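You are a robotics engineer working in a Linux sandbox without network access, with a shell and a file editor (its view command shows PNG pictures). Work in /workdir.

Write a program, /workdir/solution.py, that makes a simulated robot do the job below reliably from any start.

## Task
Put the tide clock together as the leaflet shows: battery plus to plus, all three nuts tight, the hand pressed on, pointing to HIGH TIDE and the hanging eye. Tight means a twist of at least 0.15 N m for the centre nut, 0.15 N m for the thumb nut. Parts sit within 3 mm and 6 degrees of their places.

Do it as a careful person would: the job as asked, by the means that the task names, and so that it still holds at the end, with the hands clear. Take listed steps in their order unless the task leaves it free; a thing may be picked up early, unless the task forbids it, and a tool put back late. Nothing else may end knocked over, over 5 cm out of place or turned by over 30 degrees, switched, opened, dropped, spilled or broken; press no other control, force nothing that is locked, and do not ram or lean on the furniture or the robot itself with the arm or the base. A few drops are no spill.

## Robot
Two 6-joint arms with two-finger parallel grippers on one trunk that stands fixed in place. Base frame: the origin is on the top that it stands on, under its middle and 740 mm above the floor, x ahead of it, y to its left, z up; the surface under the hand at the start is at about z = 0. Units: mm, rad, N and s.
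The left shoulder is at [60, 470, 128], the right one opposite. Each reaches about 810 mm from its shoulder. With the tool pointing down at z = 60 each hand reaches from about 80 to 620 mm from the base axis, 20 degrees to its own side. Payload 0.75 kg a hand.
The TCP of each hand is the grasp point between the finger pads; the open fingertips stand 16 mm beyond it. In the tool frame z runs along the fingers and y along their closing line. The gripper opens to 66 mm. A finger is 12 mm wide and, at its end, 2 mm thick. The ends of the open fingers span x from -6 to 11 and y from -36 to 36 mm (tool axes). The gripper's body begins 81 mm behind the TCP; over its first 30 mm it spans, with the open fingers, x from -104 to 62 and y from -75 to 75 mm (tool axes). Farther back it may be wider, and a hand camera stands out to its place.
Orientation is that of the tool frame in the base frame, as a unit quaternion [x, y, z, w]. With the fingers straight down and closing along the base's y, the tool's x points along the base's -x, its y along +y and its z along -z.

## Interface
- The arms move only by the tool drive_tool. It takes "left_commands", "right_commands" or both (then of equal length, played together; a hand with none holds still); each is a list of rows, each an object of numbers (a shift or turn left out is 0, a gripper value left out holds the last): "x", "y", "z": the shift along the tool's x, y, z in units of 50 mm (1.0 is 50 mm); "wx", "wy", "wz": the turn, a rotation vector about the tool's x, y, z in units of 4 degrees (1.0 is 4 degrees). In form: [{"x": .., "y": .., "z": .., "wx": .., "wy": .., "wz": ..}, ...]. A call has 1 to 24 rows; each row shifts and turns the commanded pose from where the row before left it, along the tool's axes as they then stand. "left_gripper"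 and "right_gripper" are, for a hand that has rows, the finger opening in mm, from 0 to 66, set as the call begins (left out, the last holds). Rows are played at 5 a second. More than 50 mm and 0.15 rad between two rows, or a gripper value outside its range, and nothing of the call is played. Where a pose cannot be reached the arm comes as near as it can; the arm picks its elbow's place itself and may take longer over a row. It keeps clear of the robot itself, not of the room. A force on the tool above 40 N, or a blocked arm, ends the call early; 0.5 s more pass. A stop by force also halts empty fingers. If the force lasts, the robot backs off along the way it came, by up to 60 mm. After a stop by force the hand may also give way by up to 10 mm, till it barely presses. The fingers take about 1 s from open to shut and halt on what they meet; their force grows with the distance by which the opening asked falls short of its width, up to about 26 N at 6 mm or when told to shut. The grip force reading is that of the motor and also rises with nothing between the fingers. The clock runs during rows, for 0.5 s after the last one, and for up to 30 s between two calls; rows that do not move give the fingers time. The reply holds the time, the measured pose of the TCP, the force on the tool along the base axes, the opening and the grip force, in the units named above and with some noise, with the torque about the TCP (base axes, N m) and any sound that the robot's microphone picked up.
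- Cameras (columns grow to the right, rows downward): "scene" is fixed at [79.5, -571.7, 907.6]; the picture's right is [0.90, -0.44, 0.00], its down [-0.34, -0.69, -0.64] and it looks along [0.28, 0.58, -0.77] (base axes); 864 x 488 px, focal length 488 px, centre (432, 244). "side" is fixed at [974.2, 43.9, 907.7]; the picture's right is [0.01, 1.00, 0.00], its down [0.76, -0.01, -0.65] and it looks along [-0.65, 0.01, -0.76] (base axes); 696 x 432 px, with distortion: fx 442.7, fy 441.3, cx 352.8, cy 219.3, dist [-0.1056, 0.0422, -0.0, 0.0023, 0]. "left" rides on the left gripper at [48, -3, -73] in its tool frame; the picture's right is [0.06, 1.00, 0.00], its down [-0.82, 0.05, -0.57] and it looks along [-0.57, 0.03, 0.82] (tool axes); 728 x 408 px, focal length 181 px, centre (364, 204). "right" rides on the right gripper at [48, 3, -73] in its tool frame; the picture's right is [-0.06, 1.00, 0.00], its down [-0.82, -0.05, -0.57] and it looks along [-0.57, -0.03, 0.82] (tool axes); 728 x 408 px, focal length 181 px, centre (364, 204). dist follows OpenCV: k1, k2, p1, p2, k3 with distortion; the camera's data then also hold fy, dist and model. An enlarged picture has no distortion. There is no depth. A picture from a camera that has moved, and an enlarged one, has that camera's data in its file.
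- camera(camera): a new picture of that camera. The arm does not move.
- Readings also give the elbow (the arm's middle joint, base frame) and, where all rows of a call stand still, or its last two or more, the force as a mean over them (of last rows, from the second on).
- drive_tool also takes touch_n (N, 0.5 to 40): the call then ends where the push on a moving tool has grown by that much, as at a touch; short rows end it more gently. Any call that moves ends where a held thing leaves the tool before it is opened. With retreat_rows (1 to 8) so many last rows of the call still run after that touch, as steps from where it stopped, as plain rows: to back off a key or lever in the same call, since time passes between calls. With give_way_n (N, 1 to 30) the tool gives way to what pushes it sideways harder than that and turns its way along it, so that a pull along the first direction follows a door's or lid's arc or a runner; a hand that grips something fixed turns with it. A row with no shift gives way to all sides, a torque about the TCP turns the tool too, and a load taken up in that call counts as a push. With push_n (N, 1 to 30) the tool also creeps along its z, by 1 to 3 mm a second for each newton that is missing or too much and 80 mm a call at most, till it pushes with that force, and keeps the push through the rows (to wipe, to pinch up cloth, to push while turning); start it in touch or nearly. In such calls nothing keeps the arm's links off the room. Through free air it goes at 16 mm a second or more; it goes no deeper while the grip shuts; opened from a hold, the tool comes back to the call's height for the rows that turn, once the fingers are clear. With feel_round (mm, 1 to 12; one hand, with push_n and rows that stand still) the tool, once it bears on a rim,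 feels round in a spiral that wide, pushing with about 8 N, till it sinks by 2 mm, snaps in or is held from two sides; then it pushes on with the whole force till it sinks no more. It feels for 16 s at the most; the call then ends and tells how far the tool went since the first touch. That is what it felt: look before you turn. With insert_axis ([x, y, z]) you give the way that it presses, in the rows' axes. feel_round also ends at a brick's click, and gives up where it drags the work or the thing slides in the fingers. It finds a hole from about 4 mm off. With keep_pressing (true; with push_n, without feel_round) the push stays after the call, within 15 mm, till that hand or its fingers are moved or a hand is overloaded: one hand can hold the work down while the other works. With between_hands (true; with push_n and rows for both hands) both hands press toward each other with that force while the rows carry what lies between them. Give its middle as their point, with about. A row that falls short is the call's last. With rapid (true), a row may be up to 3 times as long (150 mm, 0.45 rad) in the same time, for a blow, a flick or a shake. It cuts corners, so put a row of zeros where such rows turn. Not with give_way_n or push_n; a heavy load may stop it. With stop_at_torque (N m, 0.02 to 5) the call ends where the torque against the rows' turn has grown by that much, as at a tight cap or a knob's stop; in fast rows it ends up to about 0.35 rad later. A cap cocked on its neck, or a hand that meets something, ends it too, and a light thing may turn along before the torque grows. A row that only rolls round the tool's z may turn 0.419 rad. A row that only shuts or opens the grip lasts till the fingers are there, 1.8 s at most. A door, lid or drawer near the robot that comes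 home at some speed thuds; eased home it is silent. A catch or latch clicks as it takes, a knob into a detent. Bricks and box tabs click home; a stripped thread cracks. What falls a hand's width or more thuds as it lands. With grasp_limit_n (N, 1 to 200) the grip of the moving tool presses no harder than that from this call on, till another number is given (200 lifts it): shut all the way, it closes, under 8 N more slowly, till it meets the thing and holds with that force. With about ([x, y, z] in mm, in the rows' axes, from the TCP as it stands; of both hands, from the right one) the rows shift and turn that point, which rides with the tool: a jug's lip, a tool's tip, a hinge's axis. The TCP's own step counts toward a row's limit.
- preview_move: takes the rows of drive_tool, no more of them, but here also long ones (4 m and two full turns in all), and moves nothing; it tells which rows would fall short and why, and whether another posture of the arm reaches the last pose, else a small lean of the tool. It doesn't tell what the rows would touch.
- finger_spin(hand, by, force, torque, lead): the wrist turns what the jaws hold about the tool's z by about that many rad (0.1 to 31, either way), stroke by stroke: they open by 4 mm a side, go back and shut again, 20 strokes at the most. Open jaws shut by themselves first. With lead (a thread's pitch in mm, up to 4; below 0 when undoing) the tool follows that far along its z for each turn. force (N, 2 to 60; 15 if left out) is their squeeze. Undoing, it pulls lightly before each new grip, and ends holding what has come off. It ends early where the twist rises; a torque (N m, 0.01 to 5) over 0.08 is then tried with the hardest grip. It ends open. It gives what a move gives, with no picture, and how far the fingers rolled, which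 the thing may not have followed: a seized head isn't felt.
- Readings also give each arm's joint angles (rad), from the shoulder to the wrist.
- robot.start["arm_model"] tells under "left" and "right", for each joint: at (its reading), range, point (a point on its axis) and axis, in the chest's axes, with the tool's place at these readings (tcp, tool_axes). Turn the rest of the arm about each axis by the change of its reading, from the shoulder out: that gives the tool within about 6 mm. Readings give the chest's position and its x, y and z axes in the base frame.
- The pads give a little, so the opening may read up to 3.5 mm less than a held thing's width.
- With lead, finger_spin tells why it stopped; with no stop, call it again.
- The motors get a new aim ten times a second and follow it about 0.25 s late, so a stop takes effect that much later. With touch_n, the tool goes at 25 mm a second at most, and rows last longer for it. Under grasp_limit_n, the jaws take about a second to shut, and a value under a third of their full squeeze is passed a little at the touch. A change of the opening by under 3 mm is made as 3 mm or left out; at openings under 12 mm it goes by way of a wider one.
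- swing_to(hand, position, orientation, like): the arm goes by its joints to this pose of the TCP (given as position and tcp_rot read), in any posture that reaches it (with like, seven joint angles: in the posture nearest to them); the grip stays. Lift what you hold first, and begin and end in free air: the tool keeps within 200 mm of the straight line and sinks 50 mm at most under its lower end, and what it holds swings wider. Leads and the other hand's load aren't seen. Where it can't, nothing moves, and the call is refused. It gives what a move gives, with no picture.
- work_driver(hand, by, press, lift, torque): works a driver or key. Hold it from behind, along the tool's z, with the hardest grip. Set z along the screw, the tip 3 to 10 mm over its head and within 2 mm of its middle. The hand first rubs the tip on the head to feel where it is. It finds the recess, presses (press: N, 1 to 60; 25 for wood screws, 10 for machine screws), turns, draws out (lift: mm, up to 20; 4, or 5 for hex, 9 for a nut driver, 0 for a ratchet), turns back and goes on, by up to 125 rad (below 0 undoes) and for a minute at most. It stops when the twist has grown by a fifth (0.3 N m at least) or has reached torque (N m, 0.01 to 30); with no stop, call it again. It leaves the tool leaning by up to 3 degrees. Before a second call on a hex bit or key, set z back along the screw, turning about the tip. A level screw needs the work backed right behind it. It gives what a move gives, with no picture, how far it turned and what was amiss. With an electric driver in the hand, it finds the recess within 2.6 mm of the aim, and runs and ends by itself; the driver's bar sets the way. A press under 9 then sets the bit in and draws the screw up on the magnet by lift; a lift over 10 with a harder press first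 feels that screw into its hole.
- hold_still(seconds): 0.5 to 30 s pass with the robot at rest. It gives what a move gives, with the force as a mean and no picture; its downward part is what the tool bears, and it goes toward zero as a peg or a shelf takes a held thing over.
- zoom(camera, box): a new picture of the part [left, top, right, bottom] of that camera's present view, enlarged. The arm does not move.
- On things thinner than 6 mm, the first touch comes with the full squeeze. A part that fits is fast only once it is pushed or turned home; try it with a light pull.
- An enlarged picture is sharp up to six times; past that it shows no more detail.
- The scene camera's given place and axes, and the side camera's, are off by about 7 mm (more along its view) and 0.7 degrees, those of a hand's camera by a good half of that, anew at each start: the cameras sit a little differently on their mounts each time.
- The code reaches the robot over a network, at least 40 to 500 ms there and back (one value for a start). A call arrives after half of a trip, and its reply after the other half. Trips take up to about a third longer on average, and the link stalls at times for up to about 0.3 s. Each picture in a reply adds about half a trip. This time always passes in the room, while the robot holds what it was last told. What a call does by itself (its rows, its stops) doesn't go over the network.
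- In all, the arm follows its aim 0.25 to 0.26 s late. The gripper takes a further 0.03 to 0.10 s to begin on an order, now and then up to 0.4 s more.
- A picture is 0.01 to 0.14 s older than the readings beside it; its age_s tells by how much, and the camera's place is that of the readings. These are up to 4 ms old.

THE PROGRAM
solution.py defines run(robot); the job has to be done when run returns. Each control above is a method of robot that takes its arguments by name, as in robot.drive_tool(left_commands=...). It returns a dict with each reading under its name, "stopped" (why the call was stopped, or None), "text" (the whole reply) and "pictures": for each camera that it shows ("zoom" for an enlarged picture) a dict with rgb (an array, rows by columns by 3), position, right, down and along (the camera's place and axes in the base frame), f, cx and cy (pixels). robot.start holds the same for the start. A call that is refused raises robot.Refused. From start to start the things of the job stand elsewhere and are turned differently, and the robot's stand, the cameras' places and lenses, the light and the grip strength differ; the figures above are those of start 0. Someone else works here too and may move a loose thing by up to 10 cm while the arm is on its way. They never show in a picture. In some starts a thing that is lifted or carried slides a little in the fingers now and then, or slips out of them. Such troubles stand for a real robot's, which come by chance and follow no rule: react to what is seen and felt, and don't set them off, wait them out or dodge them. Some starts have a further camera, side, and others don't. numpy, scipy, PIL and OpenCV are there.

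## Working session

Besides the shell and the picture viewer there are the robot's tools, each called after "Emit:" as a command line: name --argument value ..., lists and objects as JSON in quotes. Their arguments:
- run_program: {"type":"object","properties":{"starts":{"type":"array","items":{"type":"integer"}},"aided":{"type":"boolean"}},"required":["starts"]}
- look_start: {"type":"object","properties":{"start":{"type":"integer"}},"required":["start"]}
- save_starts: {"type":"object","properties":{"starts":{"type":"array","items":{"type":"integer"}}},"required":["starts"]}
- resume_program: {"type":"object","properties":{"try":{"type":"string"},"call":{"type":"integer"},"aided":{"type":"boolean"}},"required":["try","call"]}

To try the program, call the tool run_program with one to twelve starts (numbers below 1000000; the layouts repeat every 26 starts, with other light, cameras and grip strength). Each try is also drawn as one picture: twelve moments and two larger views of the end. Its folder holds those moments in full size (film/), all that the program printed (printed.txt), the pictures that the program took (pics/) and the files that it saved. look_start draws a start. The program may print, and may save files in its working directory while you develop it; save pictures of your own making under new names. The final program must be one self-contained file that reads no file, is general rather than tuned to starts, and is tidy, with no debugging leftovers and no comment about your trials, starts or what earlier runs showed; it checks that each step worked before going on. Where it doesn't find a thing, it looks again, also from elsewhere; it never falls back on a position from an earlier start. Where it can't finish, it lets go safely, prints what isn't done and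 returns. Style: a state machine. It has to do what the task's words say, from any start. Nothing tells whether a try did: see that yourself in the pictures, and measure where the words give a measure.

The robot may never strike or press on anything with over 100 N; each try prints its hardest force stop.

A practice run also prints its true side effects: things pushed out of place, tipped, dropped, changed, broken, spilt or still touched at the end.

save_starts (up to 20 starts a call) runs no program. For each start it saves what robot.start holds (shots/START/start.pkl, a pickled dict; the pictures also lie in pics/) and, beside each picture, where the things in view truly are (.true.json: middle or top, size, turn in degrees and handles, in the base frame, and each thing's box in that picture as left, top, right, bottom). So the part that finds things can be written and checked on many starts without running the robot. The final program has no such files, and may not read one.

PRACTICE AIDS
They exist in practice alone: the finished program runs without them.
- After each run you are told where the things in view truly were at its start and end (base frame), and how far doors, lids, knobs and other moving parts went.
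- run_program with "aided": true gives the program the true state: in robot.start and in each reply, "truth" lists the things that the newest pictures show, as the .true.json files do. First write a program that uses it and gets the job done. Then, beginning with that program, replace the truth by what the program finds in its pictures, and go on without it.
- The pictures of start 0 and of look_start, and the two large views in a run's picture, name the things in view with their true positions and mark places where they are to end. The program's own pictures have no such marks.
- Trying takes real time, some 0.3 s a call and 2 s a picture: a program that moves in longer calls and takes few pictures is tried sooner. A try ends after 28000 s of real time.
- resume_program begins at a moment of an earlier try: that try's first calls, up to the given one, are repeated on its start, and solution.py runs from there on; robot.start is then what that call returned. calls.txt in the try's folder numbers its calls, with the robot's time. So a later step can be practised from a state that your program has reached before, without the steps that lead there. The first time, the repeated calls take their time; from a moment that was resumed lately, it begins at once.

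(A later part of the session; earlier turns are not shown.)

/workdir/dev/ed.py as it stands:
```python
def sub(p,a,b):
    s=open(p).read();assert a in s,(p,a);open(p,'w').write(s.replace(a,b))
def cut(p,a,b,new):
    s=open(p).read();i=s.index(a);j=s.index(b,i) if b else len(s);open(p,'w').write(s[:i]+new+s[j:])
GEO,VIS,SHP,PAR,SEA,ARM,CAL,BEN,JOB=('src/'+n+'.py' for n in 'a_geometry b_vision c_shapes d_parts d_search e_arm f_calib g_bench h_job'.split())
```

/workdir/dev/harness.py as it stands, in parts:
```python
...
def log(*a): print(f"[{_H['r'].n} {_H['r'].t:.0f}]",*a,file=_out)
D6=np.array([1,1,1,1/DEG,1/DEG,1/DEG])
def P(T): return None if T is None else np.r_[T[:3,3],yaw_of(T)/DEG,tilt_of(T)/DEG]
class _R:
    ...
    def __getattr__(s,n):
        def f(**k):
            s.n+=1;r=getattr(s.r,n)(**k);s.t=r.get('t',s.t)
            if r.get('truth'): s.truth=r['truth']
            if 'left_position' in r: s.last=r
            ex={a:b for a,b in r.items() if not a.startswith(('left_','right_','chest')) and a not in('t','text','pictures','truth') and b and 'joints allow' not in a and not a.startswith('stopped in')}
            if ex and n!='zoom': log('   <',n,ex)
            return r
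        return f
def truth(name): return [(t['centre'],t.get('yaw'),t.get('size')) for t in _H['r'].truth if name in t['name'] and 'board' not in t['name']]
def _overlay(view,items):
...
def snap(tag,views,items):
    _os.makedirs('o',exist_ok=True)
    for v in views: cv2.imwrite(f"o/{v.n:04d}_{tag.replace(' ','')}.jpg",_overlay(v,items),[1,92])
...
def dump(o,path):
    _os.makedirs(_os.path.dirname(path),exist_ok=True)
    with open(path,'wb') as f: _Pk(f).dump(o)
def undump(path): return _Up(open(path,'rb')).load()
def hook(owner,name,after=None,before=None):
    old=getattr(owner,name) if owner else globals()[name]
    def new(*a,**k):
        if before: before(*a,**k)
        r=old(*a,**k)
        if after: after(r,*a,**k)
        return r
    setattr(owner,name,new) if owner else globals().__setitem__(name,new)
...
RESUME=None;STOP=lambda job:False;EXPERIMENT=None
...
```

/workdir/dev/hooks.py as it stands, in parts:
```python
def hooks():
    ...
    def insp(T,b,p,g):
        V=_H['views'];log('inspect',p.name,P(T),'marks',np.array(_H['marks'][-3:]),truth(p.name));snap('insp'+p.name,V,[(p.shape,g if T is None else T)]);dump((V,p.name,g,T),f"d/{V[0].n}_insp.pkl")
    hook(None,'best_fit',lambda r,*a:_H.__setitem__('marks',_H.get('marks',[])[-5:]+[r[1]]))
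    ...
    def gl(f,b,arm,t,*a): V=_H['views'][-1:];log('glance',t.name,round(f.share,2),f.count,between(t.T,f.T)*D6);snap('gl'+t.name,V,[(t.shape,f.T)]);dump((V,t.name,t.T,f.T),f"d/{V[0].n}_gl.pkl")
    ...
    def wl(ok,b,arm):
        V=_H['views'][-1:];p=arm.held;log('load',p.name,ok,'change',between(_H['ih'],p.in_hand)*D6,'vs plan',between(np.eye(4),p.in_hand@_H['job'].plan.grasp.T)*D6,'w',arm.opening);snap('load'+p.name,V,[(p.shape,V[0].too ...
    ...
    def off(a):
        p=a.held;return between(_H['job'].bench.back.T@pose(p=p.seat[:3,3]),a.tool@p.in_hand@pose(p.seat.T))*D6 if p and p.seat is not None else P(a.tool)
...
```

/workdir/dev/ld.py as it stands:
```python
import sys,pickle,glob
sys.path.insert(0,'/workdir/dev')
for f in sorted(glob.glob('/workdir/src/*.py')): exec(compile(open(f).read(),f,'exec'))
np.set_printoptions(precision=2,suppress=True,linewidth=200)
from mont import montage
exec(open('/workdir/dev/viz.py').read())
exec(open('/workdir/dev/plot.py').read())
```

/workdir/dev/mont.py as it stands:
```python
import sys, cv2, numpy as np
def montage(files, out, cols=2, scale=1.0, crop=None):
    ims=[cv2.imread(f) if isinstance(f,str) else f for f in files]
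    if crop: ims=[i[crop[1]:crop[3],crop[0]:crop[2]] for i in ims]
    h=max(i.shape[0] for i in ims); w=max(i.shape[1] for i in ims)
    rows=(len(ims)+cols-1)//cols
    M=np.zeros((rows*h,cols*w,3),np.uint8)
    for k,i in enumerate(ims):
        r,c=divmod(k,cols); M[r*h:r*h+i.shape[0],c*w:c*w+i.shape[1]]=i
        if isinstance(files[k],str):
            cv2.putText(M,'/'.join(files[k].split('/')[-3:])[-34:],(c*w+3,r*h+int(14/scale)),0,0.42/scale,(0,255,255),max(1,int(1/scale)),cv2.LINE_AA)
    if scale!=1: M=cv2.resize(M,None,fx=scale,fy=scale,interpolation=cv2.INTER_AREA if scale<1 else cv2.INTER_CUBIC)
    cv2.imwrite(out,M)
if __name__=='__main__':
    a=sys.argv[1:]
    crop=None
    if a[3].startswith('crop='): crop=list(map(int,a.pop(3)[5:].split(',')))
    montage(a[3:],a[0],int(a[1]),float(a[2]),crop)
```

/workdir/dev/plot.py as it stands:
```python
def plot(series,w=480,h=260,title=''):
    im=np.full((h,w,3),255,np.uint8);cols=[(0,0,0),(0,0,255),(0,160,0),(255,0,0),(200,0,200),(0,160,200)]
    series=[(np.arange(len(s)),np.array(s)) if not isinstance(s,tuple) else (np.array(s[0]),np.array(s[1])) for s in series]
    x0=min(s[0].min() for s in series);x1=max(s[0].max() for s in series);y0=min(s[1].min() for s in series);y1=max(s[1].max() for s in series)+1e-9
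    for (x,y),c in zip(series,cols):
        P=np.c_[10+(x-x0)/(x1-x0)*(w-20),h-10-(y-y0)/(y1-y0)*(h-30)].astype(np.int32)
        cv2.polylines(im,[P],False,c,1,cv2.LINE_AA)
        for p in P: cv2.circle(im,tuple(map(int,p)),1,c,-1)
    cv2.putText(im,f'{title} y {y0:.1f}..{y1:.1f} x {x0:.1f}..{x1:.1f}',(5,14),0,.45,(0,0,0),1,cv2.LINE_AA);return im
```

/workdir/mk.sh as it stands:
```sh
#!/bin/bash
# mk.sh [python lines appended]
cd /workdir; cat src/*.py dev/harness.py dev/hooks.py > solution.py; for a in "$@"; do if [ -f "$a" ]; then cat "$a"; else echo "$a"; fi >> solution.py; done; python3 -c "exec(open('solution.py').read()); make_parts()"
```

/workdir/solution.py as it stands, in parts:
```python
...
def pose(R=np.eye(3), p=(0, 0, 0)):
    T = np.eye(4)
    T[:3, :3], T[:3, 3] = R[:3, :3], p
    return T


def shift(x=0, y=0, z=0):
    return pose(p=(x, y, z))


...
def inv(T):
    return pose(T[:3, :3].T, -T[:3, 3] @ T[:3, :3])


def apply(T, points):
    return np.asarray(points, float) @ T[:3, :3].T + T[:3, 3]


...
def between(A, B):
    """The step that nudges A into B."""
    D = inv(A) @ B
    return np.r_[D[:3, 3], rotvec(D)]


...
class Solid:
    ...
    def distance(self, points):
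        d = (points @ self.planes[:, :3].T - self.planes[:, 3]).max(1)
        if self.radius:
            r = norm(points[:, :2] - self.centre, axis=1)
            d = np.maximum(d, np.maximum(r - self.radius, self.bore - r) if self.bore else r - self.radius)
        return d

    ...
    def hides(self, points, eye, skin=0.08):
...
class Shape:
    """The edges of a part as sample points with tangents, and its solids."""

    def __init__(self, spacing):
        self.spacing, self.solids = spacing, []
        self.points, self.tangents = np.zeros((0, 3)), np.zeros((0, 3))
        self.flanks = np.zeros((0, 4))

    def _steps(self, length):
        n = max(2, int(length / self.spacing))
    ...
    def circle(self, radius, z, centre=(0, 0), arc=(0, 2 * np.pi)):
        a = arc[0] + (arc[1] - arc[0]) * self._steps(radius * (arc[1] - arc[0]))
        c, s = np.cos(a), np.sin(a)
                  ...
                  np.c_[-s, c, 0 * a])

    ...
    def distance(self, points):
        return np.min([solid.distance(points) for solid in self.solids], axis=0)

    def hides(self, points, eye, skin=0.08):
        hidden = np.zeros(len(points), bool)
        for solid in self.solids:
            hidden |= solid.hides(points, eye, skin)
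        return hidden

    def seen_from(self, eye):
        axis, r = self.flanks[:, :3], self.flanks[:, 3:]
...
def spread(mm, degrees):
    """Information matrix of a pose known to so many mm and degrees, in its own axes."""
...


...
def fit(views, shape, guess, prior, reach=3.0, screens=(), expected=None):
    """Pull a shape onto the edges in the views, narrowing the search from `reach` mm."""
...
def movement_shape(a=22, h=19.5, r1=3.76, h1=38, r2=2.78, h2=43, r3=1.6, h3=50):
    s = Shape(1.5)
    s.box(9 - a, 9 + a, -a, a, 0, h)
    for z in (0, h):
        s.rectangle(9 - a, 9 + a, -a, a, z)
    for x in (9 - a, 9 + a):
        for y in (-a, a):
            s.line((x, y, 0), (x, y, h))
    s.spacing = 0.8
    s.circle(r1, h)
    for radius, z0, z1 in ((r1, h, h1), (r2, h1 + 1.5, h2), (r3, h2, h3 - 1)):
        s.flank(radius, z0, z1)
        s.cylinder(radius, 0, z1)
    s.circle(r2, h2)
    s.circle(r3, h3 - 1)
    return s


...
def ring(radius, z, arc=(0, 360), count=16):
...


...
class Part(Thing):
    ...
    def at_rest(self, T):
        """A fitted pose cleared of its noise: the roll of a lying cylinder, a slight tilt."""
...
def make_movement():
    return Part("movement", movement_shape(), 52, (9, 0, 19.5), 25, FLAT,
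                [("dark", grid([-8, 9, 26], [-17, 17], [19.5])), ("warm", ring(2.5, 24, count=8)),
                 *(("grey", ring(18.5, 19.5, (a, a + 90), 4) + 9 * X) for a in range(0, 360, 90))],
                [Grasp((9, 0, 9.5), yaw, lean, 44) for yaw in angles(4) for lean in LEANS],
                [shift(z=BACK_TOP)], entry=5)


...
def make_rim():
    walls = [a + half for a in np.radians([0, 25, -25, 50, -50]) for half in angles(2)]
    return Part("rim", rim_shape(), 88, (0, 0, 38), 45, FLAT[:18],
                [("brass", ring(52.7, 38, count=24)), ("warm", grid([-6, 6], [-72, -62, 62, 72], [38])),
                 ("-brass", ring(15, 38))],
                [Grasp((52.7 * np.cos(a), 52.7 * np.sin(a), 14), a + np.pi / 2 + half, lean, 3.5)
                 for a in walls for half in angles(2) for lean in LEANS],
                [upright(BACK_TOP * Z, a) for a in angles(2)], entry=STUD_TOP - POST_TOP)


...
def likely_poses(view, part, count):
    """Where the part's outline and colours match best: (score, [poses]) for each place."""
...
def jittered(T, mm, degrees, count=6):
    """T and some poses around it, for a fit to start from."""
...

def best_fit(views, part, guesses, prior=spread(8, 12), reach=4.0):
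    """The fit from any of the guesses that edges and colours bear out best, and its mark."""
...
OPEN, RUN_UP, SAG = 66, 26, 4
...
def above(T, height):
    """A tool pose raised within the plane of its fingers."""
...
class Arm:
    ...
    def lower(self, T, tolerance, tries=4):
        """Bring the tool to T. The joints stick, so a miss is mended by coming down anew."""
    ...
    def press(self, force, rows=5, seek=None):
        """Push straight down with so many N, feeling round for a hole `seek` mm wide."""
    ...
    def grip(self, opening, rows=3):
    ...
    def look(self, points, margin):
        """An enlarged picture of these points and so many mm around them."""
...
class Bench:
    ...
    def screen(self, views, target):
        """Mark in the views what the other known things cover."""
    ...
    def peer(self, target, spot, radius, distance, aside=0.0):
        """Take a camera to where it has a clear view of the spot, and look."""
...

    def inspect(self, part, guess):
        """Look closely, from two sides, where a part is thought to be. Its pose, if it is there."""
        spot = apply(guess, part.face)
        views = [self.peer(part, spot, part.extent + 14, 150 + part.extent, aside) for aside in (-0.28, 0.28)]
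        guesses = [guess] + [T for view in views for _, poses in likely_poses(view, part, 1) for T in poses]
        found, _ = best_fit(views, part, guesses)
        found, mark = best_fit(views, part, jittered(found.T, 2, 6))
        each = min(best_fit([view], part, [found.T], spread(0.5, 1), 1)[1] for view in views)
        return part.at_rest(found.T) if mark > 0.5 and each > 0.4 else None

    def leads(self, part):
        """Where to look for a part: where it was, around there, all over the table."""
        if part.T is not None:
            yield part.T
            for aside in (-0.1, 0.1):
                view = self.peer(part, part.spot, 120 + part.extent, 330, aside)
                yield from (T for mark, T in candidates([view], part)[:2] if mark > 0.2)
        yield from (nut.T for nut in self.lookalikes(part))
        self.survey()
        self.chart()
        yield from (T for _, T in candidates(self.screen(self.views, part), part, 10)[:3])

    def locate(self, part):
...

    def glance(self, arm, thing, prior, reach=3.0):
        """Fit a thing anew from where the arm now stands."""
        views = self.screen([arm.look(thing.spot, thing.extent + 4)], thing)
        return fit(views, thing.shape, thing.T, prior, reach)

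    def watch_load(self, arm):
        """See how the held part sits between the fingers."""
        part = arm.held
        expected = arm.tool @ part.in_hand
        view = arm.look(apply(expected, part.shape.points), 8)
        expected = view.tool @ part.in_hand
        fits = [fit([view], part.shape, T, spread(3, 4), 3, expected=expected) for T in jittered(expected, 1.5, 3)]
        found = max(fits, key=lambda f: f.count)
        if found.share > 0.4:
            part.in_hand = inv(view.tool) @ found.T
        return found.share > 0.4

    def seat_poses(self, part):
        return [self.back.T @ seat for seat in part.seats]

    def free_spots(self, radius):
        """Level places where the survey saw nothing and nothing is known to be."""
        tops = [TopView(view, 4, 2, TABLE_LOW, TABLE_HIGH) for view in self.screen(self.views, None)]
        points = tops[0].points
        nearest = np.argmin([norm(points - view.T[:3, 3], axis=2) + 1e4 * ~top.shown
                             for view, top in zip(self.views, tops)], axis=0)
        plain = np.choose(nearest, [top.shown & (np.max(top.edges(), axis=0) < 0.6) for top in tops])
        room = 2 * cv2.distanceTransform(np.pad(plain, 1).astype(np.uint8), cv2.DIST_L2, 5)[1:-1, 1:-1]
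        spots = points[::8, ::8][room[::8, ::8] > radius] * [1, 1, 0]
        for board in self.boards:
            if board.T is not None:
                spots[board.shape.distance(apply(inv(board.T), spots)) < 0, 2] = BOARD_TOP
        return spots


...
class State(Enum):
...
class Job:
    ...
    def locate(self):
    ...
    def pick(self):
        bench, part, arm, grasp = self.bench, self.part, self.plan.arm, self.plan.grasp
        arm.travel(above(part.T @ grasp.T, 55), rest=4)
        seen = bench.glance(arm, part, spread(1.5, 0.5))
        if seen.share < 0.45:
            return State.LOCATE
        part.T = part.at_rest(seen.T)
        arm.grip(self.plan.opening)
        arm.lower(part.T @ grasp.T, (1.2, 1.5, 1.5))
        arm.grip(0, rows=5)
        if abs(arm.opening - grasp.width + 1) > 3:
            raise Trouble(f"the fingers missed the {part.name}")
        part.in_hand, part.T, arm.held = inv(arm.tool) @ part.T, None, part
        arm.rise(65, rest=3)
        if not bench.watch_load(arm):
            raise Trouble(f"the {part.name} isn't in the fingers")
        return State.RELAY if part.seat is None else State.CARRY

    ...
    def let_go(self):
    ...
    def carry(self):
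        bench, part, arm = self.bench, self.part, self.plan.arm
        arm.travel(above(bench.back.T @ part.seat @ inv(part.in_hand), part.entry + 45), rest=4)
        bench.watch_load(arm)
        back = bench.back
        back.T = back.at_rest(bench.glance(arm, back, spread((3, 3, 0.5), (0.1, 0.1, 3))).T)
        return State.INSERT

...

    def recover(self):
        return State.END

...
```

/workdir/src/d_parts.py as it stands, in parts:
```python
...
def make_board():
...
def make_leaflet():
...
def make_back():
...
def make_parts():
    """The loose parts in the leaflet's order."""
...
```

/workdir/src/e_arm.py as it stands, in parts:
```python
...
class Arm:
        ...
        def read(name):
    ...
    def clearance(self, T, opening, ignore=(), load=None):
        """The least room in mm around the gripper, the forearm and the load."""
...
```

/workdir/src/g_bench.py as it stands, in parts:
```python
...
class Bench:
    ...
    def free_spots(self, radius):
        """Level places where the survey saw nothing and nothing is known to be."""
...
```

```bash
cd /workdir; grep -v "=====\|cand\|grip\|calib" runs/014_start2/out.txt | cut -c1-330 | sed 's/  */ /g' | sed -n '4,200p'
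```

```text
[88 254] descend left [ 0.12 1.1 -3.45 -0.2 -0.1 0.01] F [-0.4 0.5 1.8] None
[89 258] descend left [-0.65 -0.17 1.68 -0.13 0.02 0.1 ] F [ 0.4 -1. 1.9] None
[90 262] descend left [-1. 0.57 -1.43 -0.02 0.08 0.1 ] F [ 1.4 -0.3 2.5] None
[93 267] load battery True change [ 0.76 0.99 0.34 -0.55 -0.84 -0.1 ] vs plan [ 0.1 0.07 1.39 0.36 -0.95 -0.56] w 12.7
[96 274] load battery True change [ 0.44 0.06 -0.12 0.47 2.85 -0. ] vs plan [-0.39 0.11 1.94 0.37 1.9 -0.08] w 12.7
[97 274] glance back 0.91 382 [-0.04 -0.04 -0.13 -0. 0. 0.02]
[98 279] descend left [ 2.06 -1. -1.62 0.11 0.58 0.05] F [ 0.5 -0.6 0.8] None
[99 283] descend left [ 0.03 0.31 1.04 -0.1 -0.08 0.01] F [ 0.5 -2.1 1.4] None
[100 288] < drive_tool {'stopped': 'stopped in row 5 (left hand): it sank and bears again, or is held from two sides; the commanded pose is now the measured one', 'the left tool went since the first touch': [0.2, -2.5, -12.6], 'heard': 'snap'}
[100 288] press (25,) {'seek': 3} off [ 0.84 -3.31 -8.09 -1.87 -0.95 0.19] F [-1. 0.6 2.8] w 12.7
[108 300] inspect battery [258.09 97.31 29.29 -89.9 90. ] marks [0.76 0.73 0.73] [([268.0, 100.0, 29.0], -90.0, [50.0, 14.0, 14.0])]
[112 310] inspect movement [277.57 444. 8.72 127.54 0. ] marks [0.63 0.71 0.7 ] [([279.0, 454.0, 33.0], 38.0, [44.0, 44.0, 50.0])]
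[112 310] plan movement direct 0.37 left lean 0 60 [286.85 96.81 17.87 -0.34 0. ]
[114 316] glance movement 0.8 224 [-0.09 0.56 -0.94 0.2 0.31 0.18]
[116 322] descend left [-0.13 0.41 -4.59 0.11 0.11 -0.12] F [-0.3 0.2 3. ] None
[117 326] descend left [ 0.52 -0.46 0.49 -0.22 -0.13 0.27] F [0.4 1. 2.4] None
[120 331] load movement True change [-0.68 0.71 -6.23 -0.37 -2.04 -0.26] vs plan [-2.07 -0.09 4.73 -0.32 2.01 0.05] w 42.7
[123 339] load movement True change [ 0.31 -0.07 -0.66 -0.16 -1.09 0.08] vs plan [-2.23 -0.1 5.27 -0.48 3.1 -0.03] w 42.7
[124 339] glance back 0.86 373 [ 0.13 0.29 0.01 0.01 -0.01 -0.11]
[125 344] descend left [ 0.1 -1.44 -3. 0.31 0.02 -0.15] F [-0.1 0.2 1.5] None
[126 348] descend left [ 0.56 -0.7 -0.12 0.28 0.03 0.31] F [ 0.6 -0.8 1.2] None
[127 366] < drive_tool {'the left tool went since the first touch': [1.4, 4.6, -1.5]}
[127 366] press (8,) {'seek': 3} off [ 1.54 4.49 -1.52 -0.42 0.32 -0.15] F [-3.7 0.2 8.5] w 42.7
[135 380] inspect movement [287.37 101.79 18.04 -0.62 0. ] marks [0.72 0.76 0.64] [([306.0, 105.0, 43.0], -90.0, [44.0, 44.0, 50.0])]
[139 390] inspect dial [385.86 342.1 19.52 -1.47 0. ] marks [0.94 0.93 0.92] [([394.0, 346.0, 26.0], -91.0, [98.0, 98.0, 11.0])]
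[139 390] plan dial direct 0.85 left lean 0 37 [286.98 97.1 37.38 -0.45 0. ]
[141 396] glance dial 0.96 458 [-0.18 0.12 0.17 -0.18 0.11 0. ]
[143 402] descend left [ 1.38 0.18 -3.75 -0.01 0.26 0.04] F [ 0.8 -1.3 2.5] None
[144 406] descend left [-0.61 -0.32 -0.41 -0.02 -0.1 0.04] F [0.9 0.1 1.3] None
[147 411] load dial True change [ 0.04 -1.24 -0.31 -0.27 0.05 0. ] vs plan [-0.79 -0. -0.36 0.15 -0.26 -0.04] w 19.7
[149 415] load dial True change [ 0. 0.01 0.01 0.01 -0.04 0. ] vs plan [-0.78 -0. -0.38 0.11 -0.29 -0.04] w 19.7
[150 415] glance back 0.18 23 [ 0.14 0.22 -0.02 -0. -0. 0.24]
[151 420] descend left [ 0.34 0.87 -2.15 -0.36 0.19 0.04] F [ 0.1 -1.4 1.5] None
[152 424] descend left [0.66 0.05 0.54 0.02 0.14 0.19] F [0.5 0. 2.2] None
[153 429] < drive_tool {'stopped': 'stopped in row 5 (left hand): it sank and bears again, or is held from two sides; the commanded pose is now the measured one', 'the left tool went since the first touch': [-0.1, 0.5, -18.3]}
[153 429] press (8,) {'seek': 3} off [0.96 2.81 0.54 0.01 0.02 0.09] F [-0.8 2.2 3.7] w 19.7
[161 441] inspect dial [286.83 100.39 38.12 -0.11 0. ] marks [0.92 0.91 0.9 ] [([297.0, 104.0, 44.0], -90.0, [98.0, 98.0, 11.0])]
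[167 457] inspect centre nut [288.92 -42.28 8.31 -1.43 0. ] marks [0.69 0.77 0.76] [([300.0, -39.0, 14.0], -64.0, [23.0, 23.0, 11.0])]
[167 457] plan centre nut direct 0.6 left lean 0 38.4 [287.12 97.32 48.36 -0.21 0. ]
[170 468] glance centre nut 0.82 135 [-0.03 0.12 -0.46 -0.03 0.05 -0. ]
[172 474] descend left [ 0.82 0.6 -1.33 -0.26 0.54 0.09] F [ 0.9 -0.9 1. ] None
[175 479] load centre nut True change [ 0.26 -0.76 0.05 -0.1 0.3 -0. ] vs plan [-1.43 0.04 0.49 0.32 -0.44 -0.08] w 21.8
[177 483] load centre nut True change [ 1.56 -3.19 0.16 0.33 0.16 -0. ] vs plan [-5.09 -0.2 0.3 0.3 -0.07 -0.08] w 20.4
[178 483] glance back 0.23 53 [ 0.35 0.09 0.04 -0. -0. 0.16]
[179 488] descend left [ 1.32 0.55 2.24 -0.03 1.11 -0.02] F [ 1. -0.7 1.1] None
[180 492] descend left [ 0.58 0.29 1.59 -0.07 -0.08 0.14] F [ 1. -2.2 0.9] None
[181 511] < drive_tool {'the left tool went since the first touch': [1.3, 2.5, -6.6]}
[181 511] press (8,) {'seek': 3} off [ 1.68 2.82 5.57 -1.44 0.01 0.01] F [-1.2 -6.1 8.3] w 20.4
[182 576] < finger_spin {'fingers rolled': 8.919, 'strokes': 7}
[182 576] spin {'hand': 'left', 'by': 31, 'force': 15, 'torque': 0.25, 'lead': 1} off [ -4.62 8.47 10.9 0.62 -0.1 -148.25] F [-0.8 1.1 -1.2] [-0.02, -0.06, -0.03] w 52.6
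[191 592] inspect centre nut [286.82 103.17 54.21 2.09 0. ] marks [0.73 0.67 0.77] [([297.0, 107.0, 60.0], 131.0, [23.0, 23.0, 11.0])]
[195 601] inspect hand [440.55 403.72 7.96 26.9 0. ] marks [0.84 0.87 0.88] [([459.0, 414.0, 14.0], -63.0, [14.0, 56.0, 11.0])]
[195 601] plan hand direct 0.25 left lean 0 30 [287.47 97.41 60.9 -0.04 0. ]
[197 607] glance hand 0.95 192 [ 0.22 0.01 -0.79 -0.13 -0.19 -0.06]
[199 613] descend left [-0.16 0.58 -5.58 -0.31 0.02 -0. ] F [1.5 0. 1.3] None
[200 617] descend left [-0.04 0.47 -0.05 0.15 0.05 -0.02] F [ 1.5 -0.5 1.4] None
[203 622] load hand True change [-0.37 -0.32 1.52 0.9 -0.26 -0.19] vs plan [ 0.17 -0.46 -2.17 -1.29 -0.37 0.2 ] w 13.0
[205 627] load hand True change [ 1.51 -0.03 -2.07 -1.34 -1.09 -0.02] vs plan [-1. -0.02 -0.15 0.06 -1.45 0.24] w 13.0
[206 627] glance back 0.32 93 [-0.25 0.77 0.03 -0. -0.01 1.36]
[207 632] descend left [ 0.73 1.52 -3.47 -0.58 -0.09 -0.01] F [-0.1 -0.2 1.8] None
[208 636] descend left [-0.12 0.32 0.07 0.23 -0.09 -0.02] F [ 0.1 -0.5 1.8] None
[209 644] < drive_tool {'the left tool went since the first touch': [-7.2, 0.4, 1.3]}
[209 644] press (25,) {'seek': 3} off [-6.95 -0.55 7.73 -0.82 0.02 -0.19] F [ 1.1 -6.3 10.1] w 13.0
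[217 657] inspect hand None marks [0.16 0.1 0.26] [([308.0, 101.0, 71.0], -120.0, [14.0, 56.0, 11.0])]
[222 669] inspect rim [ 287.88 -217.22 8.59 77.21 0. ] marks [0.9 0.91 0.88] [([300.0, -214.0, 27.0], -12.0, [158.0, 109.0, 38.0])]
```

```bash
cd /workdir; python3 dev/mont.py tmp/m.png 3 0.62 runs/014_start2/o/{0097,0114,0120,0124,0147,0150,0175,0177,0178,0191,0203,0206}*.jpg; grep -h "spin" runs/014_start1/out.txt | cut -c1-300
```

```text
[199 555]    < finger_spin {'stopped': 'the grip shut on nothing', 'fingers rolled': 2.67, 'strokes': 3}
[199 555] spin {'hand': 'left', 'by': 31, 'force': 15, 'torque': 0.25, 'lead': 1} off [ -5.88  -0.31  -7.43  -2.05  -2.12 -79.21] F [ 1.2 -0.1  1.1] [0.05, 0.0, -0.01] w 0.0
```

View /workdir/tmp/m.png

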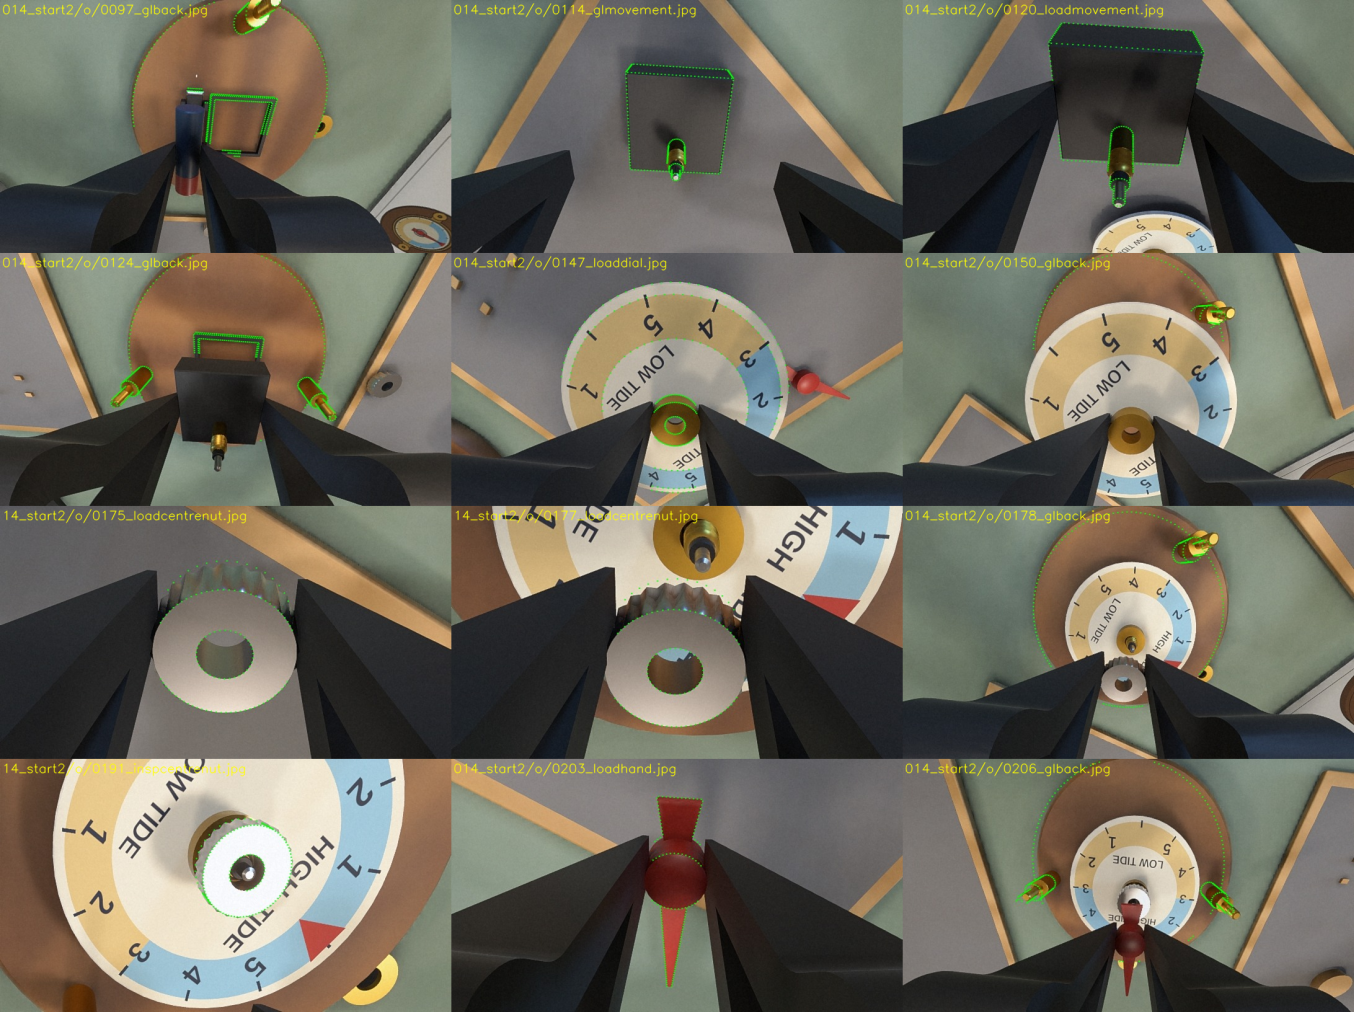

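```bash
cd /workdir; grep -h "load mov\|load cent\|load hand\|load dial" runs/014_start{1,4}/out.txt | sed 's/  */ /g'; grep -h "movement" runs/014_start3/out.txt | sed 's/  */ /g' | cut -c1-150; python3 dev/mont.py tmp/m.png 2 1 runs/014_start2/o/0120*.jpg $(ls runs/014_start4/o/*loadmov* | head -1) $(ls runs/014_start3/o/*inspmov* | head -2)
```

```text
[114 275] load movement True change [ 0.01 -1.21 -0.47 -0.26 -0.35 -0.22] vs plan [ 0.19 0.06 -0.16 0.2 -0.27 -0.04] w 42.9
[116 281] load movement True change [-0.01 0. 0.02 -0.01 -0.04 -0.02] vs plan [ 0.23 0.06 -0.19 0.21 -0.31 -0.03] w 42.9
[142 351] load dial True change [-1.14 -0.45 -0.41 -0.49 -0.15 0. ] vs plan [-0.25 -0.01 -0.25 -0.23 -0.28 -0.1 ] w 19.2
[144 355] load dial True change [-0.01 0.01 0.01 0.02 -0.05 -0. ] vs plan [-0.23 -0.04 -0.26 -0.28 -0.28 -0.1 ] w 19.2
[172 443] load centre nut True change [-0.07 0.02 0.53 0.56 -0.51 0. ] vs plan [ 0.52 -0. -1.03 -0.14 1.01 0.55] w 20.8
[175 453] load centre nut True change [ 0.04 -0.04 -0.13 -0.02 -0.46 0. ] vs plan [ 0.39 -0.06 -0.89 -0.47 1.32 0.5 ] w 20.8
[192 501] load centre nut True change [ 0.24 -0.79 0.28 0.44 0.13 -0. ] vs plan [ 1. -0.12 0.03 -0.75 -0.16 0.31] w 21.1
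[194 504] load centre nut True change [-0.11 -0.19 0.28 -0.46 0.1 -0. ] vs plan [ 1.09 -0.09 -0.25 -0.5 0.24 0.31] w 21.1
[219 592] load hand True change [ 0.01 -0.53 0.56 -0.44 -0.55 -0.03] vs plan [-0.64 -0.21 -0.18 -0.59 0.78 0.08] w 13.2
[222 600] load hand True change [ 0.43 0.05 0.73 1.07 -0.5 0.01] vs plan [-0.38 0.08 -0.9 0.48 1.28 0.06] w 13.2
[115 267] load movement True change [ 0.34 -0.17 -0.4 0.24 0.26 0.02] vs plan [-0.82 0.12 0.58 -0.12 0.22 0.05] w 42.8
[117 272] load movement True change [ 0.03 -0.01 -0.1 -0.06 -0.34 -0.01] vs plan [-0.71 0.13 0.62 -0.05 -0.12 0.06] w 42.8
[141 336] load dial True change [ 0.6 0.33 -0.22 -0.19 -0.44 0. ] vs plan [-0.07 0.1 0.23 -0.28 -0.53 -0.06] w 20.0
[143 339] load dial True change [-0.01 -0. 0.01 0.08 -0.05 0. ] vs plan [-0.07 0.06 0.23 -0.37 -0.5 -0.06] w 20.0
[75 185] cand movement [(0.42, [354.0, 530.0, 26.0])]
[102 268] ===== LOCATE movement cpu 45
[106 278] inspect movement None marks [0.65 0.61 0.24] [([348.0, 538.0, 31.0], -27.0, [44.0, 44.0, 50.0])]
[108 283] cand movement [(0.71, [359.0, 537.0, 23.0]), (0.23, [347.0, 524.0, 25.0])]
[112 290] inspect movement None marks [0.7 0.69 0.31] [([348.0, 538.0, 31.0], -27.0, [44.0, 44.0, 50.0])]
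[116 297] inspect movement None marks [0.62 0.63 0.36] [([348.0, 538.0, 31.0], -27.0, [44.0, 44.0, 50.0])]
[118 302] cand movement [(0.68, [358.0, 538.0, 23.0])]
[122 309] inspect movement None marks [0.77 0.67 0.34] [([348.0, 538.0, 31.0], -27.0, [44.0, 44.0, 50.0])]
[147 357] cand movement [(0.71, [358.0, 538.0, 24.0]), (0.14, [356.0, 370.0, 25.0]), (0.11, [376.0, 336.0, 23.0])]
[147 357] cand movement [(0.71, [358.0, 538.0, 24.0])]
[151 382] inspect movement None marks [0.71 0.65 0.31] [([348.0, 538.0, 31.0], -27.0, [44.0, 44.0, 50.0])]
[151 382] ===== RECOVER movement cpu 79
```

View /workdir/tmp/m.png

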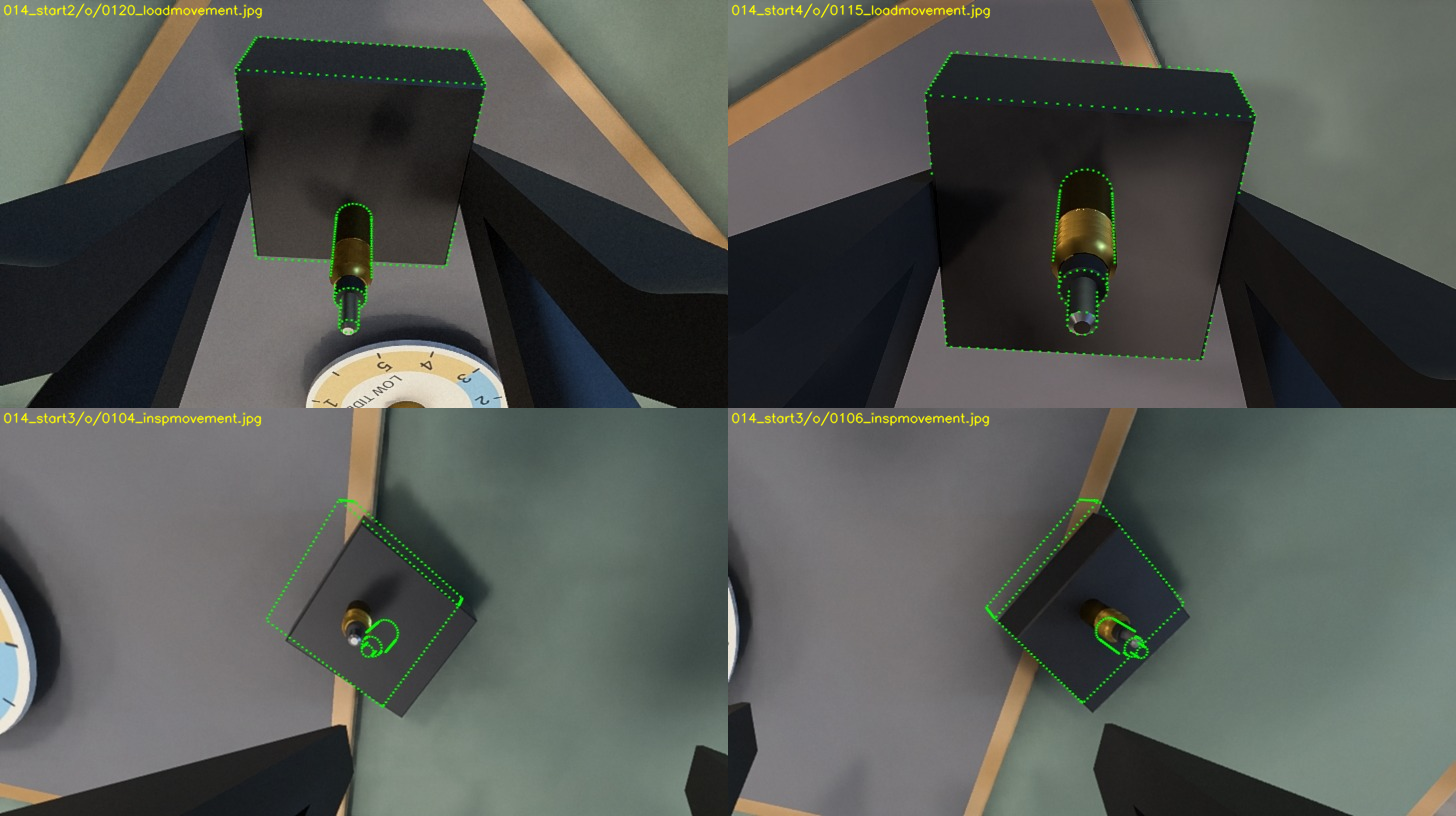

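```bash
cd /workdir; grep -v "=====\|cand\|grip\|calib" runs/014_start1/out.txt | sed 's/  */ /g' | sed 's/stopped in row . (left hand): //; s/; the commanded pose is now the measured one//' | awk -F'[][ ]' '$2>=117 && $2<=160' | cut -c1-200; cat > dev/off.py <<'E'
exec(open('/workdir/dev/ld.py').read());exec(open('/workdir/dev/harness.py').read())
import time
def ck(run,pat):
    f=sorted(glob.glob(f'/workdir/runs/{run}/ck/*{pat}*.pkl'),key=lambda f:int(f.split('/')[-1].split('_')[0]))[-1]
    job=undump(f);b=job.bench
    for old,new in zip([b.back,b.leaflet,*b.boards,*b.parts],[make_back(),make_leaflet(),make_board(),make_board(),*make_parts()]):
        keep={k:old.__dict__[k] for k in('T','in_hand','mounted','seat') if k in old.__dict__};old.__dict__={**old.__dict__,**new.__dict__,**keep}
    return job
E
cat > tmp/t.py <<'E'
exec(open('/workdir/dev/off.py').read())
for run in ('014_start1','014_start2','014_start4'):
    j=ck(run,'RECOVER');b=j.bench;p=j.part;print(run,p.name,P(p.T))
    for a in b.arms:
        c=np.array([a.clearance(p.T@g.T,g.width+9) for g in p.grasps]);print(a.side,'pick',np.sort(c)[::-1][:6])
        c=np.array([a.clearance(b.back.T@p.seats[0]@g.T,g.width+8,[p]) for g in p.grasps]);print(a.side,'seat',np.sort(c)[::-1][:6])
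    print(len(b.free_spots(p.extent+14)))
E
python3 tmp/t.py
```

```text
[117 281] glance back 0.76 325 [ 0.89 -0.13 0.21 -0. 0. 0.1 ]
[118 285] descend left [-0.42 -0.27 -2.99 -0.47 0.3 0.17] F [ 0.3 -0.4 1.3] None
[119 288] descend left [ 0.03 1.2 3.39 -0.35 -0.1 -0.28] F [ 0.6 -1.9 1.4] None
[120 292] descend left [ 0.22 1.04 1.38 -0.02 0.08 -0.06] F [ 1.5 -2.2 0.6] None
[121 296] descend left [ 0.21 1.04 0.27 -0.06 0.03 -0.15] F [ 1.2 -1.5 1. ] None
[122 312] < drive_tool {'the left tool went since the first touch': [13.2, 6.9, 0.0]}
[122 312] press (8,) {'seek': 3} off [13.02 6.91 -0.42 -0.74 0.41 0.95] F [-5.7 5.7 6.8] w 42.9
[130 324] inspect movement None marks [0.45 0.63 0.27] [([280.0, 42.0, 43.0], -90.0, [44.0, 44.0, 50.0])]
[134 332] inspect dial [349.74 306.1 19.96 -1.67 0. ] marks [0.94 0.93 0.93] [([343.0, 306.0, 26.0], -92.0, [98.0, 98.0, 11.0])]
[134 332] plan dial direct 0.79 left lean 0 37 [266.23 36.03 37.32 -0.87 0. ]
[136 337] glance dial 0.96 444 [ 0.15 -0.05 0.05 -0. 0.15 0.04]
[138 343] descend left [-0.05 0.89 -4.06 -0.17 0.19 0. ] F [1.7 0.5 2.2] None
[139 347] descend left [ 0.38 -0.95 0.15 0.27 -0.21 0.11] F [1.9 0. 1.7] None
[142 351] load dial True change [-1.14 -0.45 -0.41 -0.49 -0.15 0. ] vs plan [-0.25 -0.01 -0.25 -0.23 -0.28 -0.1 ] w 19.2
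[144 355] load dial True change [-0.01 0.01 0.01 0.02 -0.05 -0. ] vs plan [-0.23 -0.04 -0.26 -0.28 -0.28 -0.1 ] w 19.2
[145 355] glance back 0.2 20 [ 0.74 -0.54 0. 0. 0. 0.18]
[146 359] descend left [ 0.31 0.26 -3.06 -0.2 0.21 0.21] F [ 0.2 -1.8 1.9] None
[147 362] descend left [ 0.1 -0.66 0.95 0.16 0.14 -0.19] F [ 0.9 -1.5 1. ] None
[148 380] < drive_tool {'the left tool went since the first touch': [1.8, -2.6, -1.0]}
[148 380] press (8,) {'seek': 3} off [ 1.91 -2.83 28.8 -0.4 -0.3 0.01] F [ 2.6 -3.8 15.8] w 18.9
[156 391] inspect dial [176.99 2.98 10.92 3.81 13.55] marks [0.61 0.57 0.63] [([168.0, 3.0, 16.0], -86.0, [98.0, 98.0, 11.0])]
014_start1 rim [ 333.89 -165.13    7.94   56.24    0.  ]
left pick [-3.47 -3.47 -3.47 -3.47 -3.47 -3.74]
left seat [-1.44 -1.44 -1.44 -1.44 -1.44 -1.44]
right pick [0.88 0.88 0.88 0.88 0.88 0.88]
right seat [-1.44 -1.44 -1.44 -1.44 -1.44 -1.44]
0
014_start2 rim [ 287.88 -217.22    8.59   77.21    0.  ]
left pick [-3.74  -inf  -inf  -inf  -inf  -inf]
left seat [-1.43 -1.43 -1.43 -1.43 -1.43 -1.43]
right pick [0.88 0.88 0.88 0.88 0.88 0.88]
right seat [-1.43 -1.43 -1.43 -1.43 -1.46 -1.46]
0
014_start4 centre nut [493.45 -99.54   8.73   0.18  69.21]
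left pick [-inf -inf -inf -inf -inf -inf]
left seat [5.12 5.12 5.12 5.12 5.12 5.12]
right pick [-inf -inf -inf -inf -inf -inf]
right seat [5.12 5.12 5.12 5.12 5.12 5.12]
944
```

```bash
cd /workdir
python3 - <<'E'
exec(open('dev/ed.py').read())
sub(PAR,'("warm", ring(2.5, 24, count=8))','("warm", ring(2.5, 33, count=8))')
sub(PAR,"52.7 * np.sin(a), 14)","52.7 * np.sin(a), 26)")
sub(SHP,'''    s.circle(r1, h)
    for radius, z0, z1 in ((r1, h, h1),''','''    s.circle(r1, 30)
    for radius, z0, z1 in ((r1, h + 5, h1),''')
sub(VIS,"self.spacing, self.solids = spacing, []","self.spacing, self.solids, self.riders = spacing, [], []")
sub(VIS,'"""The edges of a part as sample points with tangents, and its solids."""','"""The edges of a part as sample points with tangents, its solids, and shapes mounted on it."""')
sub(VIS,"return np.min([solid.distance(points) for solid in self.solids], axis=0)","""return np.min([solid.distance(points) for solid in self.solids]
                      + [shape.distance(apply(inv(T), points)) for shape, T in self.riders], axis=0)""")
sub(VIS,'''            hidden |= solid.hides(points, eye, skin)
''','''            hidden |= solid.hides(points, eye, skin)
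        for shape, T in self.riders:
            hidden |= shape.hides(apply(inv(T), points), apply(inv(T), eye), min(skin, -0.7))
''')
cut(BEN,"    def inspect(","    def leads(",'''    def inspect(self, part, guess):
        """Look closely, from two sides, where a part is thought to be. Its pose, if it is there."""
        spot = apply(guess, part.face)
        aside = 0.28 + 0.008 * max(arm.held.extent if arm.held else 0 for arm in self.arms)
        views = [self.peer(part, spot, part.extent + 14, 150 + part.extent, way * aside) for way in (-1, 1)]
        guesses = [guess] + [T for view in views for _, poses in likely_poses(view, part, 1) for T in poses]
        found, _ = best_fit(views, part, guesses)
        found, mark = best_fit(views, part, jittered(found.T, 2, 6))
        each = min(fit([view], part.shape, found.T, spread(0.5, 1), 1).share for view in views)
        return part.at_rest(found.T) if mark > 0.5 and each > 0.45 else None

''')
cut(BEN,"    def glance(","    def watch_load(",'''    def glance(self, arm, thing, prior, strays=(0,)):
        """Fit a thing anew from where the arm now stands. Tells whether it is still there."""
        views = self.screen([arm.look(thing.spot, thing.extent + 4)], thing)
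        for offsets in ((0,), strays):
            fits = [fit(views, thing.shape, shift(x, y) @ thing.T, prior, 3.5) for x in offsets for y in offsets]
            found = max(fits, key=lambda f: f.count)
            if found.share > 0.7:
                break
        if found.share > 0.5:
            thing.T = thing.at_rest(found.T)
        return found.share > 0.5

    def follow_back(self, arm):
        """The back slides easily, so it is looked at before each step that depends on it."""
        return self.glance(arm, self.back, spread((3, 3, 0.3), (0.1, 0.1, 3)), range(-15, 16, 5))

''')
cut(BEN,"    def seat_poses(","    def free_spots(","")
cut(JOB,"        seen = bench.glance(","        arm.grip(self.plan.opening)",'''        if not bench.glance(arm, part, spread(1.5, 0.5), (-3, 3)):
            return State.LOCATE
''')
cut(JOB,"        back = bench.back\n","    def recover(",'''        if bench.follow_back(arm):
            return State.INSERT
        bench.locate(bench.back)
        return State.CARRY

    def height(self):
        """How far the held part is above its seat."""
        return (self.plan.arm.tool @ self.part.in_hand - self.bench.back.T @ self.part.seat)[2, 3]

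    def insert(self):
        bench, part, arm = self.bench, self.part, self.plan.arm
        goal = bench.back.T @ part.seat @ inv(part.in_hand)
        arm.lower(above(goal, part.entry + 4), (0.7, 0.7, 2.5))
        force = 25 if part.name in ("battery", "hand") else 4
        arm.press(force, 10)
        if self.height() > (9 if part.is_nut else 2.5):
            arm.press(max(force, 8), seek=3)
        return State.FASTEN

    def fasten(self):
        self.let_go()
        return State.CHECK

    def check(self):
        bench, part = self.bench, self.part
        self.plan.arm.grip(OPEN)
        bench.follow_back(self.plan.arm)
        bench.inspect(part, bench.back.T @ part.seat)
        part.T, part.mounted = None, True
        bench.back.shape.riders.append((part.shape, part.seat))
        return State.CHOOSE

''')
cut('dev/hooks.py',"    def gl(","    def wl(",'''    def gl(ok,b,arm,t,*a):
        V=_H['views'][-1:];f=fit(V,t.shape,t.T,spread(.1,.1),.5);log('glance',t.name,ok,round(f.share,2),f.count,between(_H['gT'],t.T)*D6);snap('gl'+t.name,V,[(t.shape,t.T)]);dump((V,t.name,_H['gT'],t.T),f"d/{V[0].n}_gl.pkl")
    hook(Bench,'glance',gl,lambda b,arm,t,*a:_H.__setitem__('gT',t.T))
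''')
sub('dev/hooks.py',"log('inspect',p.name,P(T),'marks',np.array(_H['marks'][-3:]),truth(p.name))","log('inspect',p.name,P(T),'marks',np.array(_H['marks'][-2:]),truth(p.name),*(('off',between(g@pose(p.seat.T),T@pose(p.seat.T))*D6) if T is not None and _H['job'].state is State.CHECK else ()))")
sub('dev/harness.py',"(t['centre'],t.get('yaw'),t.get('size'))","[round(x) for x in (*t['centre'],t.get('yaw'))]")
sub('dev/harness.py',"log('   <',n,ex)","log('   <',n,str(ex).replace('; the commanded pose is now the measured one','').replace('tool went since the first touch','went'))")
E
./mk.sh "STOP=lambda j:j.state is State.FASTEN and j.part.is_nut"
```

```text
(no output)
```

Emit:
run_program --starts '[26,3]' --aided true

```text
start 26: the program ran to its end; ended at 472 s after 202 calls; force stops 0; side effects: clock nut is still touched; picture: runs/015_start26/film.png
truly, at the start (base frame, mm): tide clock back middle [344.0, 102.0, 35.0], turned -88.0 degrees; clock movement middle [254.0, 509.0, 30.0], turned -166.0 degrees; tide dial middle [385.0, 340.0, 26.0], turned -90.0 degrees; porthole rim middle [360.0, -149.0, 27.0], turned -180.0 degrees; battery middle [348.0, 264.0, 15.0], turned 18.0 degrees; centre nut middle [357.0, -56.0, 14.0], turned 81.0 degrees; clock hand middle [527.0, 487.0, 6.0], turned -89.0 degrees; thumb nut middle [182.0, -159.0, 7.0], turned -150.0 degrees; thumb nut middle [198.0, -306.0, 15.0], turned 95.0 degrees; movement board middle [335.0, 360.0, 10.0], turned -90.0 degrees; porthole board middle [323.0, -188.0, 4.0], turned -93.0 degrees; tide clock leaflet middle [593.0, 115.0, 133.0], turned -86.0 degrees
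truly, at the end (base frame, mm): tide clock back middle [346.0, 102.0, 35.0], turned -86.0 degrees; clock movement middle [347.0, 102.0, 43.0], turned -86.0 degrees; tide dial middle [339.0, 101.0, 44.0], turned -84.0 degrees; porthole rim middle [360.0, -149.0, 27.0], turned -180.0 degrees; battery middle [309.0, 99.0, 29.0], turned -86.0 degrees; centre nut middle [338.0, 101.0, 62.0], turned 102.0 degrees; clock hand middle [527.0, 487.0, 6.0], turned -89.0 degrees; thumb nut middle [182.0, -159.0, 7.0], turned -150.0 degrees; thumb nut middle [198.0, -306.0, 15.0], turned 95.0 degrees; tide clock leaflet middle [593.0, 115.0, 133.0], turned -86.0 degrees; movement board middle [335.0, 360.0, 10.0], turned -90.0 degrees; porthole board middle [323.0, -188.0, 4.0], turned -93.0 degrees
calls 202 t 472 FASTEN centre nut

start 3: the program ran to its end; ended at 502 s after 201 calls; force stops 0; side effects: clock nut is still touched; picture: runs/015_start3/film.png
truly, at the start (base frame, mm): tide clock back middle [337.0, 134.0, 35.0], turned -96.0 degrees; clock movement middle [348.0, 537.0, 31.0], turned -27.0 degrees; tide dial middle [386.0, 370.0, 26.0], turned -90.0 degrees; porthole rim middle [352.0, -218.0, 27.0], turned 2.0 degrees; battery middle [196.0, 308.0, 13.0], turned -168.0 degrees; centre nut middle [318.0, 8.0, 6.0], turned -72.0 degrees; clock hand middle [253.0, 504.0, 14.0], turned 97.0 degrees; thumb nut middle [181.0, -161.0, 10.0], turned 48.0 degrees; thumb nut middle [557.0, -147.0, 7.0], turned -78.0 degrees; movement board middle [336.0, 390.0, 10.0], turned -90.0 degrees; porthole board middle [321.0, -173.0, 4.0], turned -88.0 degrees; tide clock leaflet middle [596.0, 111.0, 133.0], turned -93.0 degrees
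truly, at the end (base frame, mm): tide clock back middle [338.0, 136.0, 35.0], turned -95.0 degrees; clock movement middle [340.0, 136.0, 43.0], turned -95.0 degrees; tide dial middle [331.0, 136.0, 44.0], turned -101.0 degrees; porthole rim middle [352.0, -218.0, 27.0], turned 2.0 degrees; battery middle [302.0, 140.0, 29.0], turned -95.0 degrees; centre nut middle [331.0, 137.0, 62.0], turned -72.0 degrees; clock hand middle [253.0, 504.0, 14.0], turned 97.0 degrees; thumb nut middle [181.0, -161.0, 10.0], turned 48.0 degrees; thumb nut middle [557.0, -147.0, 7.0], turned -78.0 degrees; movement board middle [336.0, 390.0, 10.0], turned -90.0 degrees; tide clock leaflet middle [596.0, 111.0, 133.0], turned -93.0 degrees; porthole board middle [321.0, -173.0, 4.0], turned -88.0 degrees
calls 201 t 501 FASTEN centre nut
```

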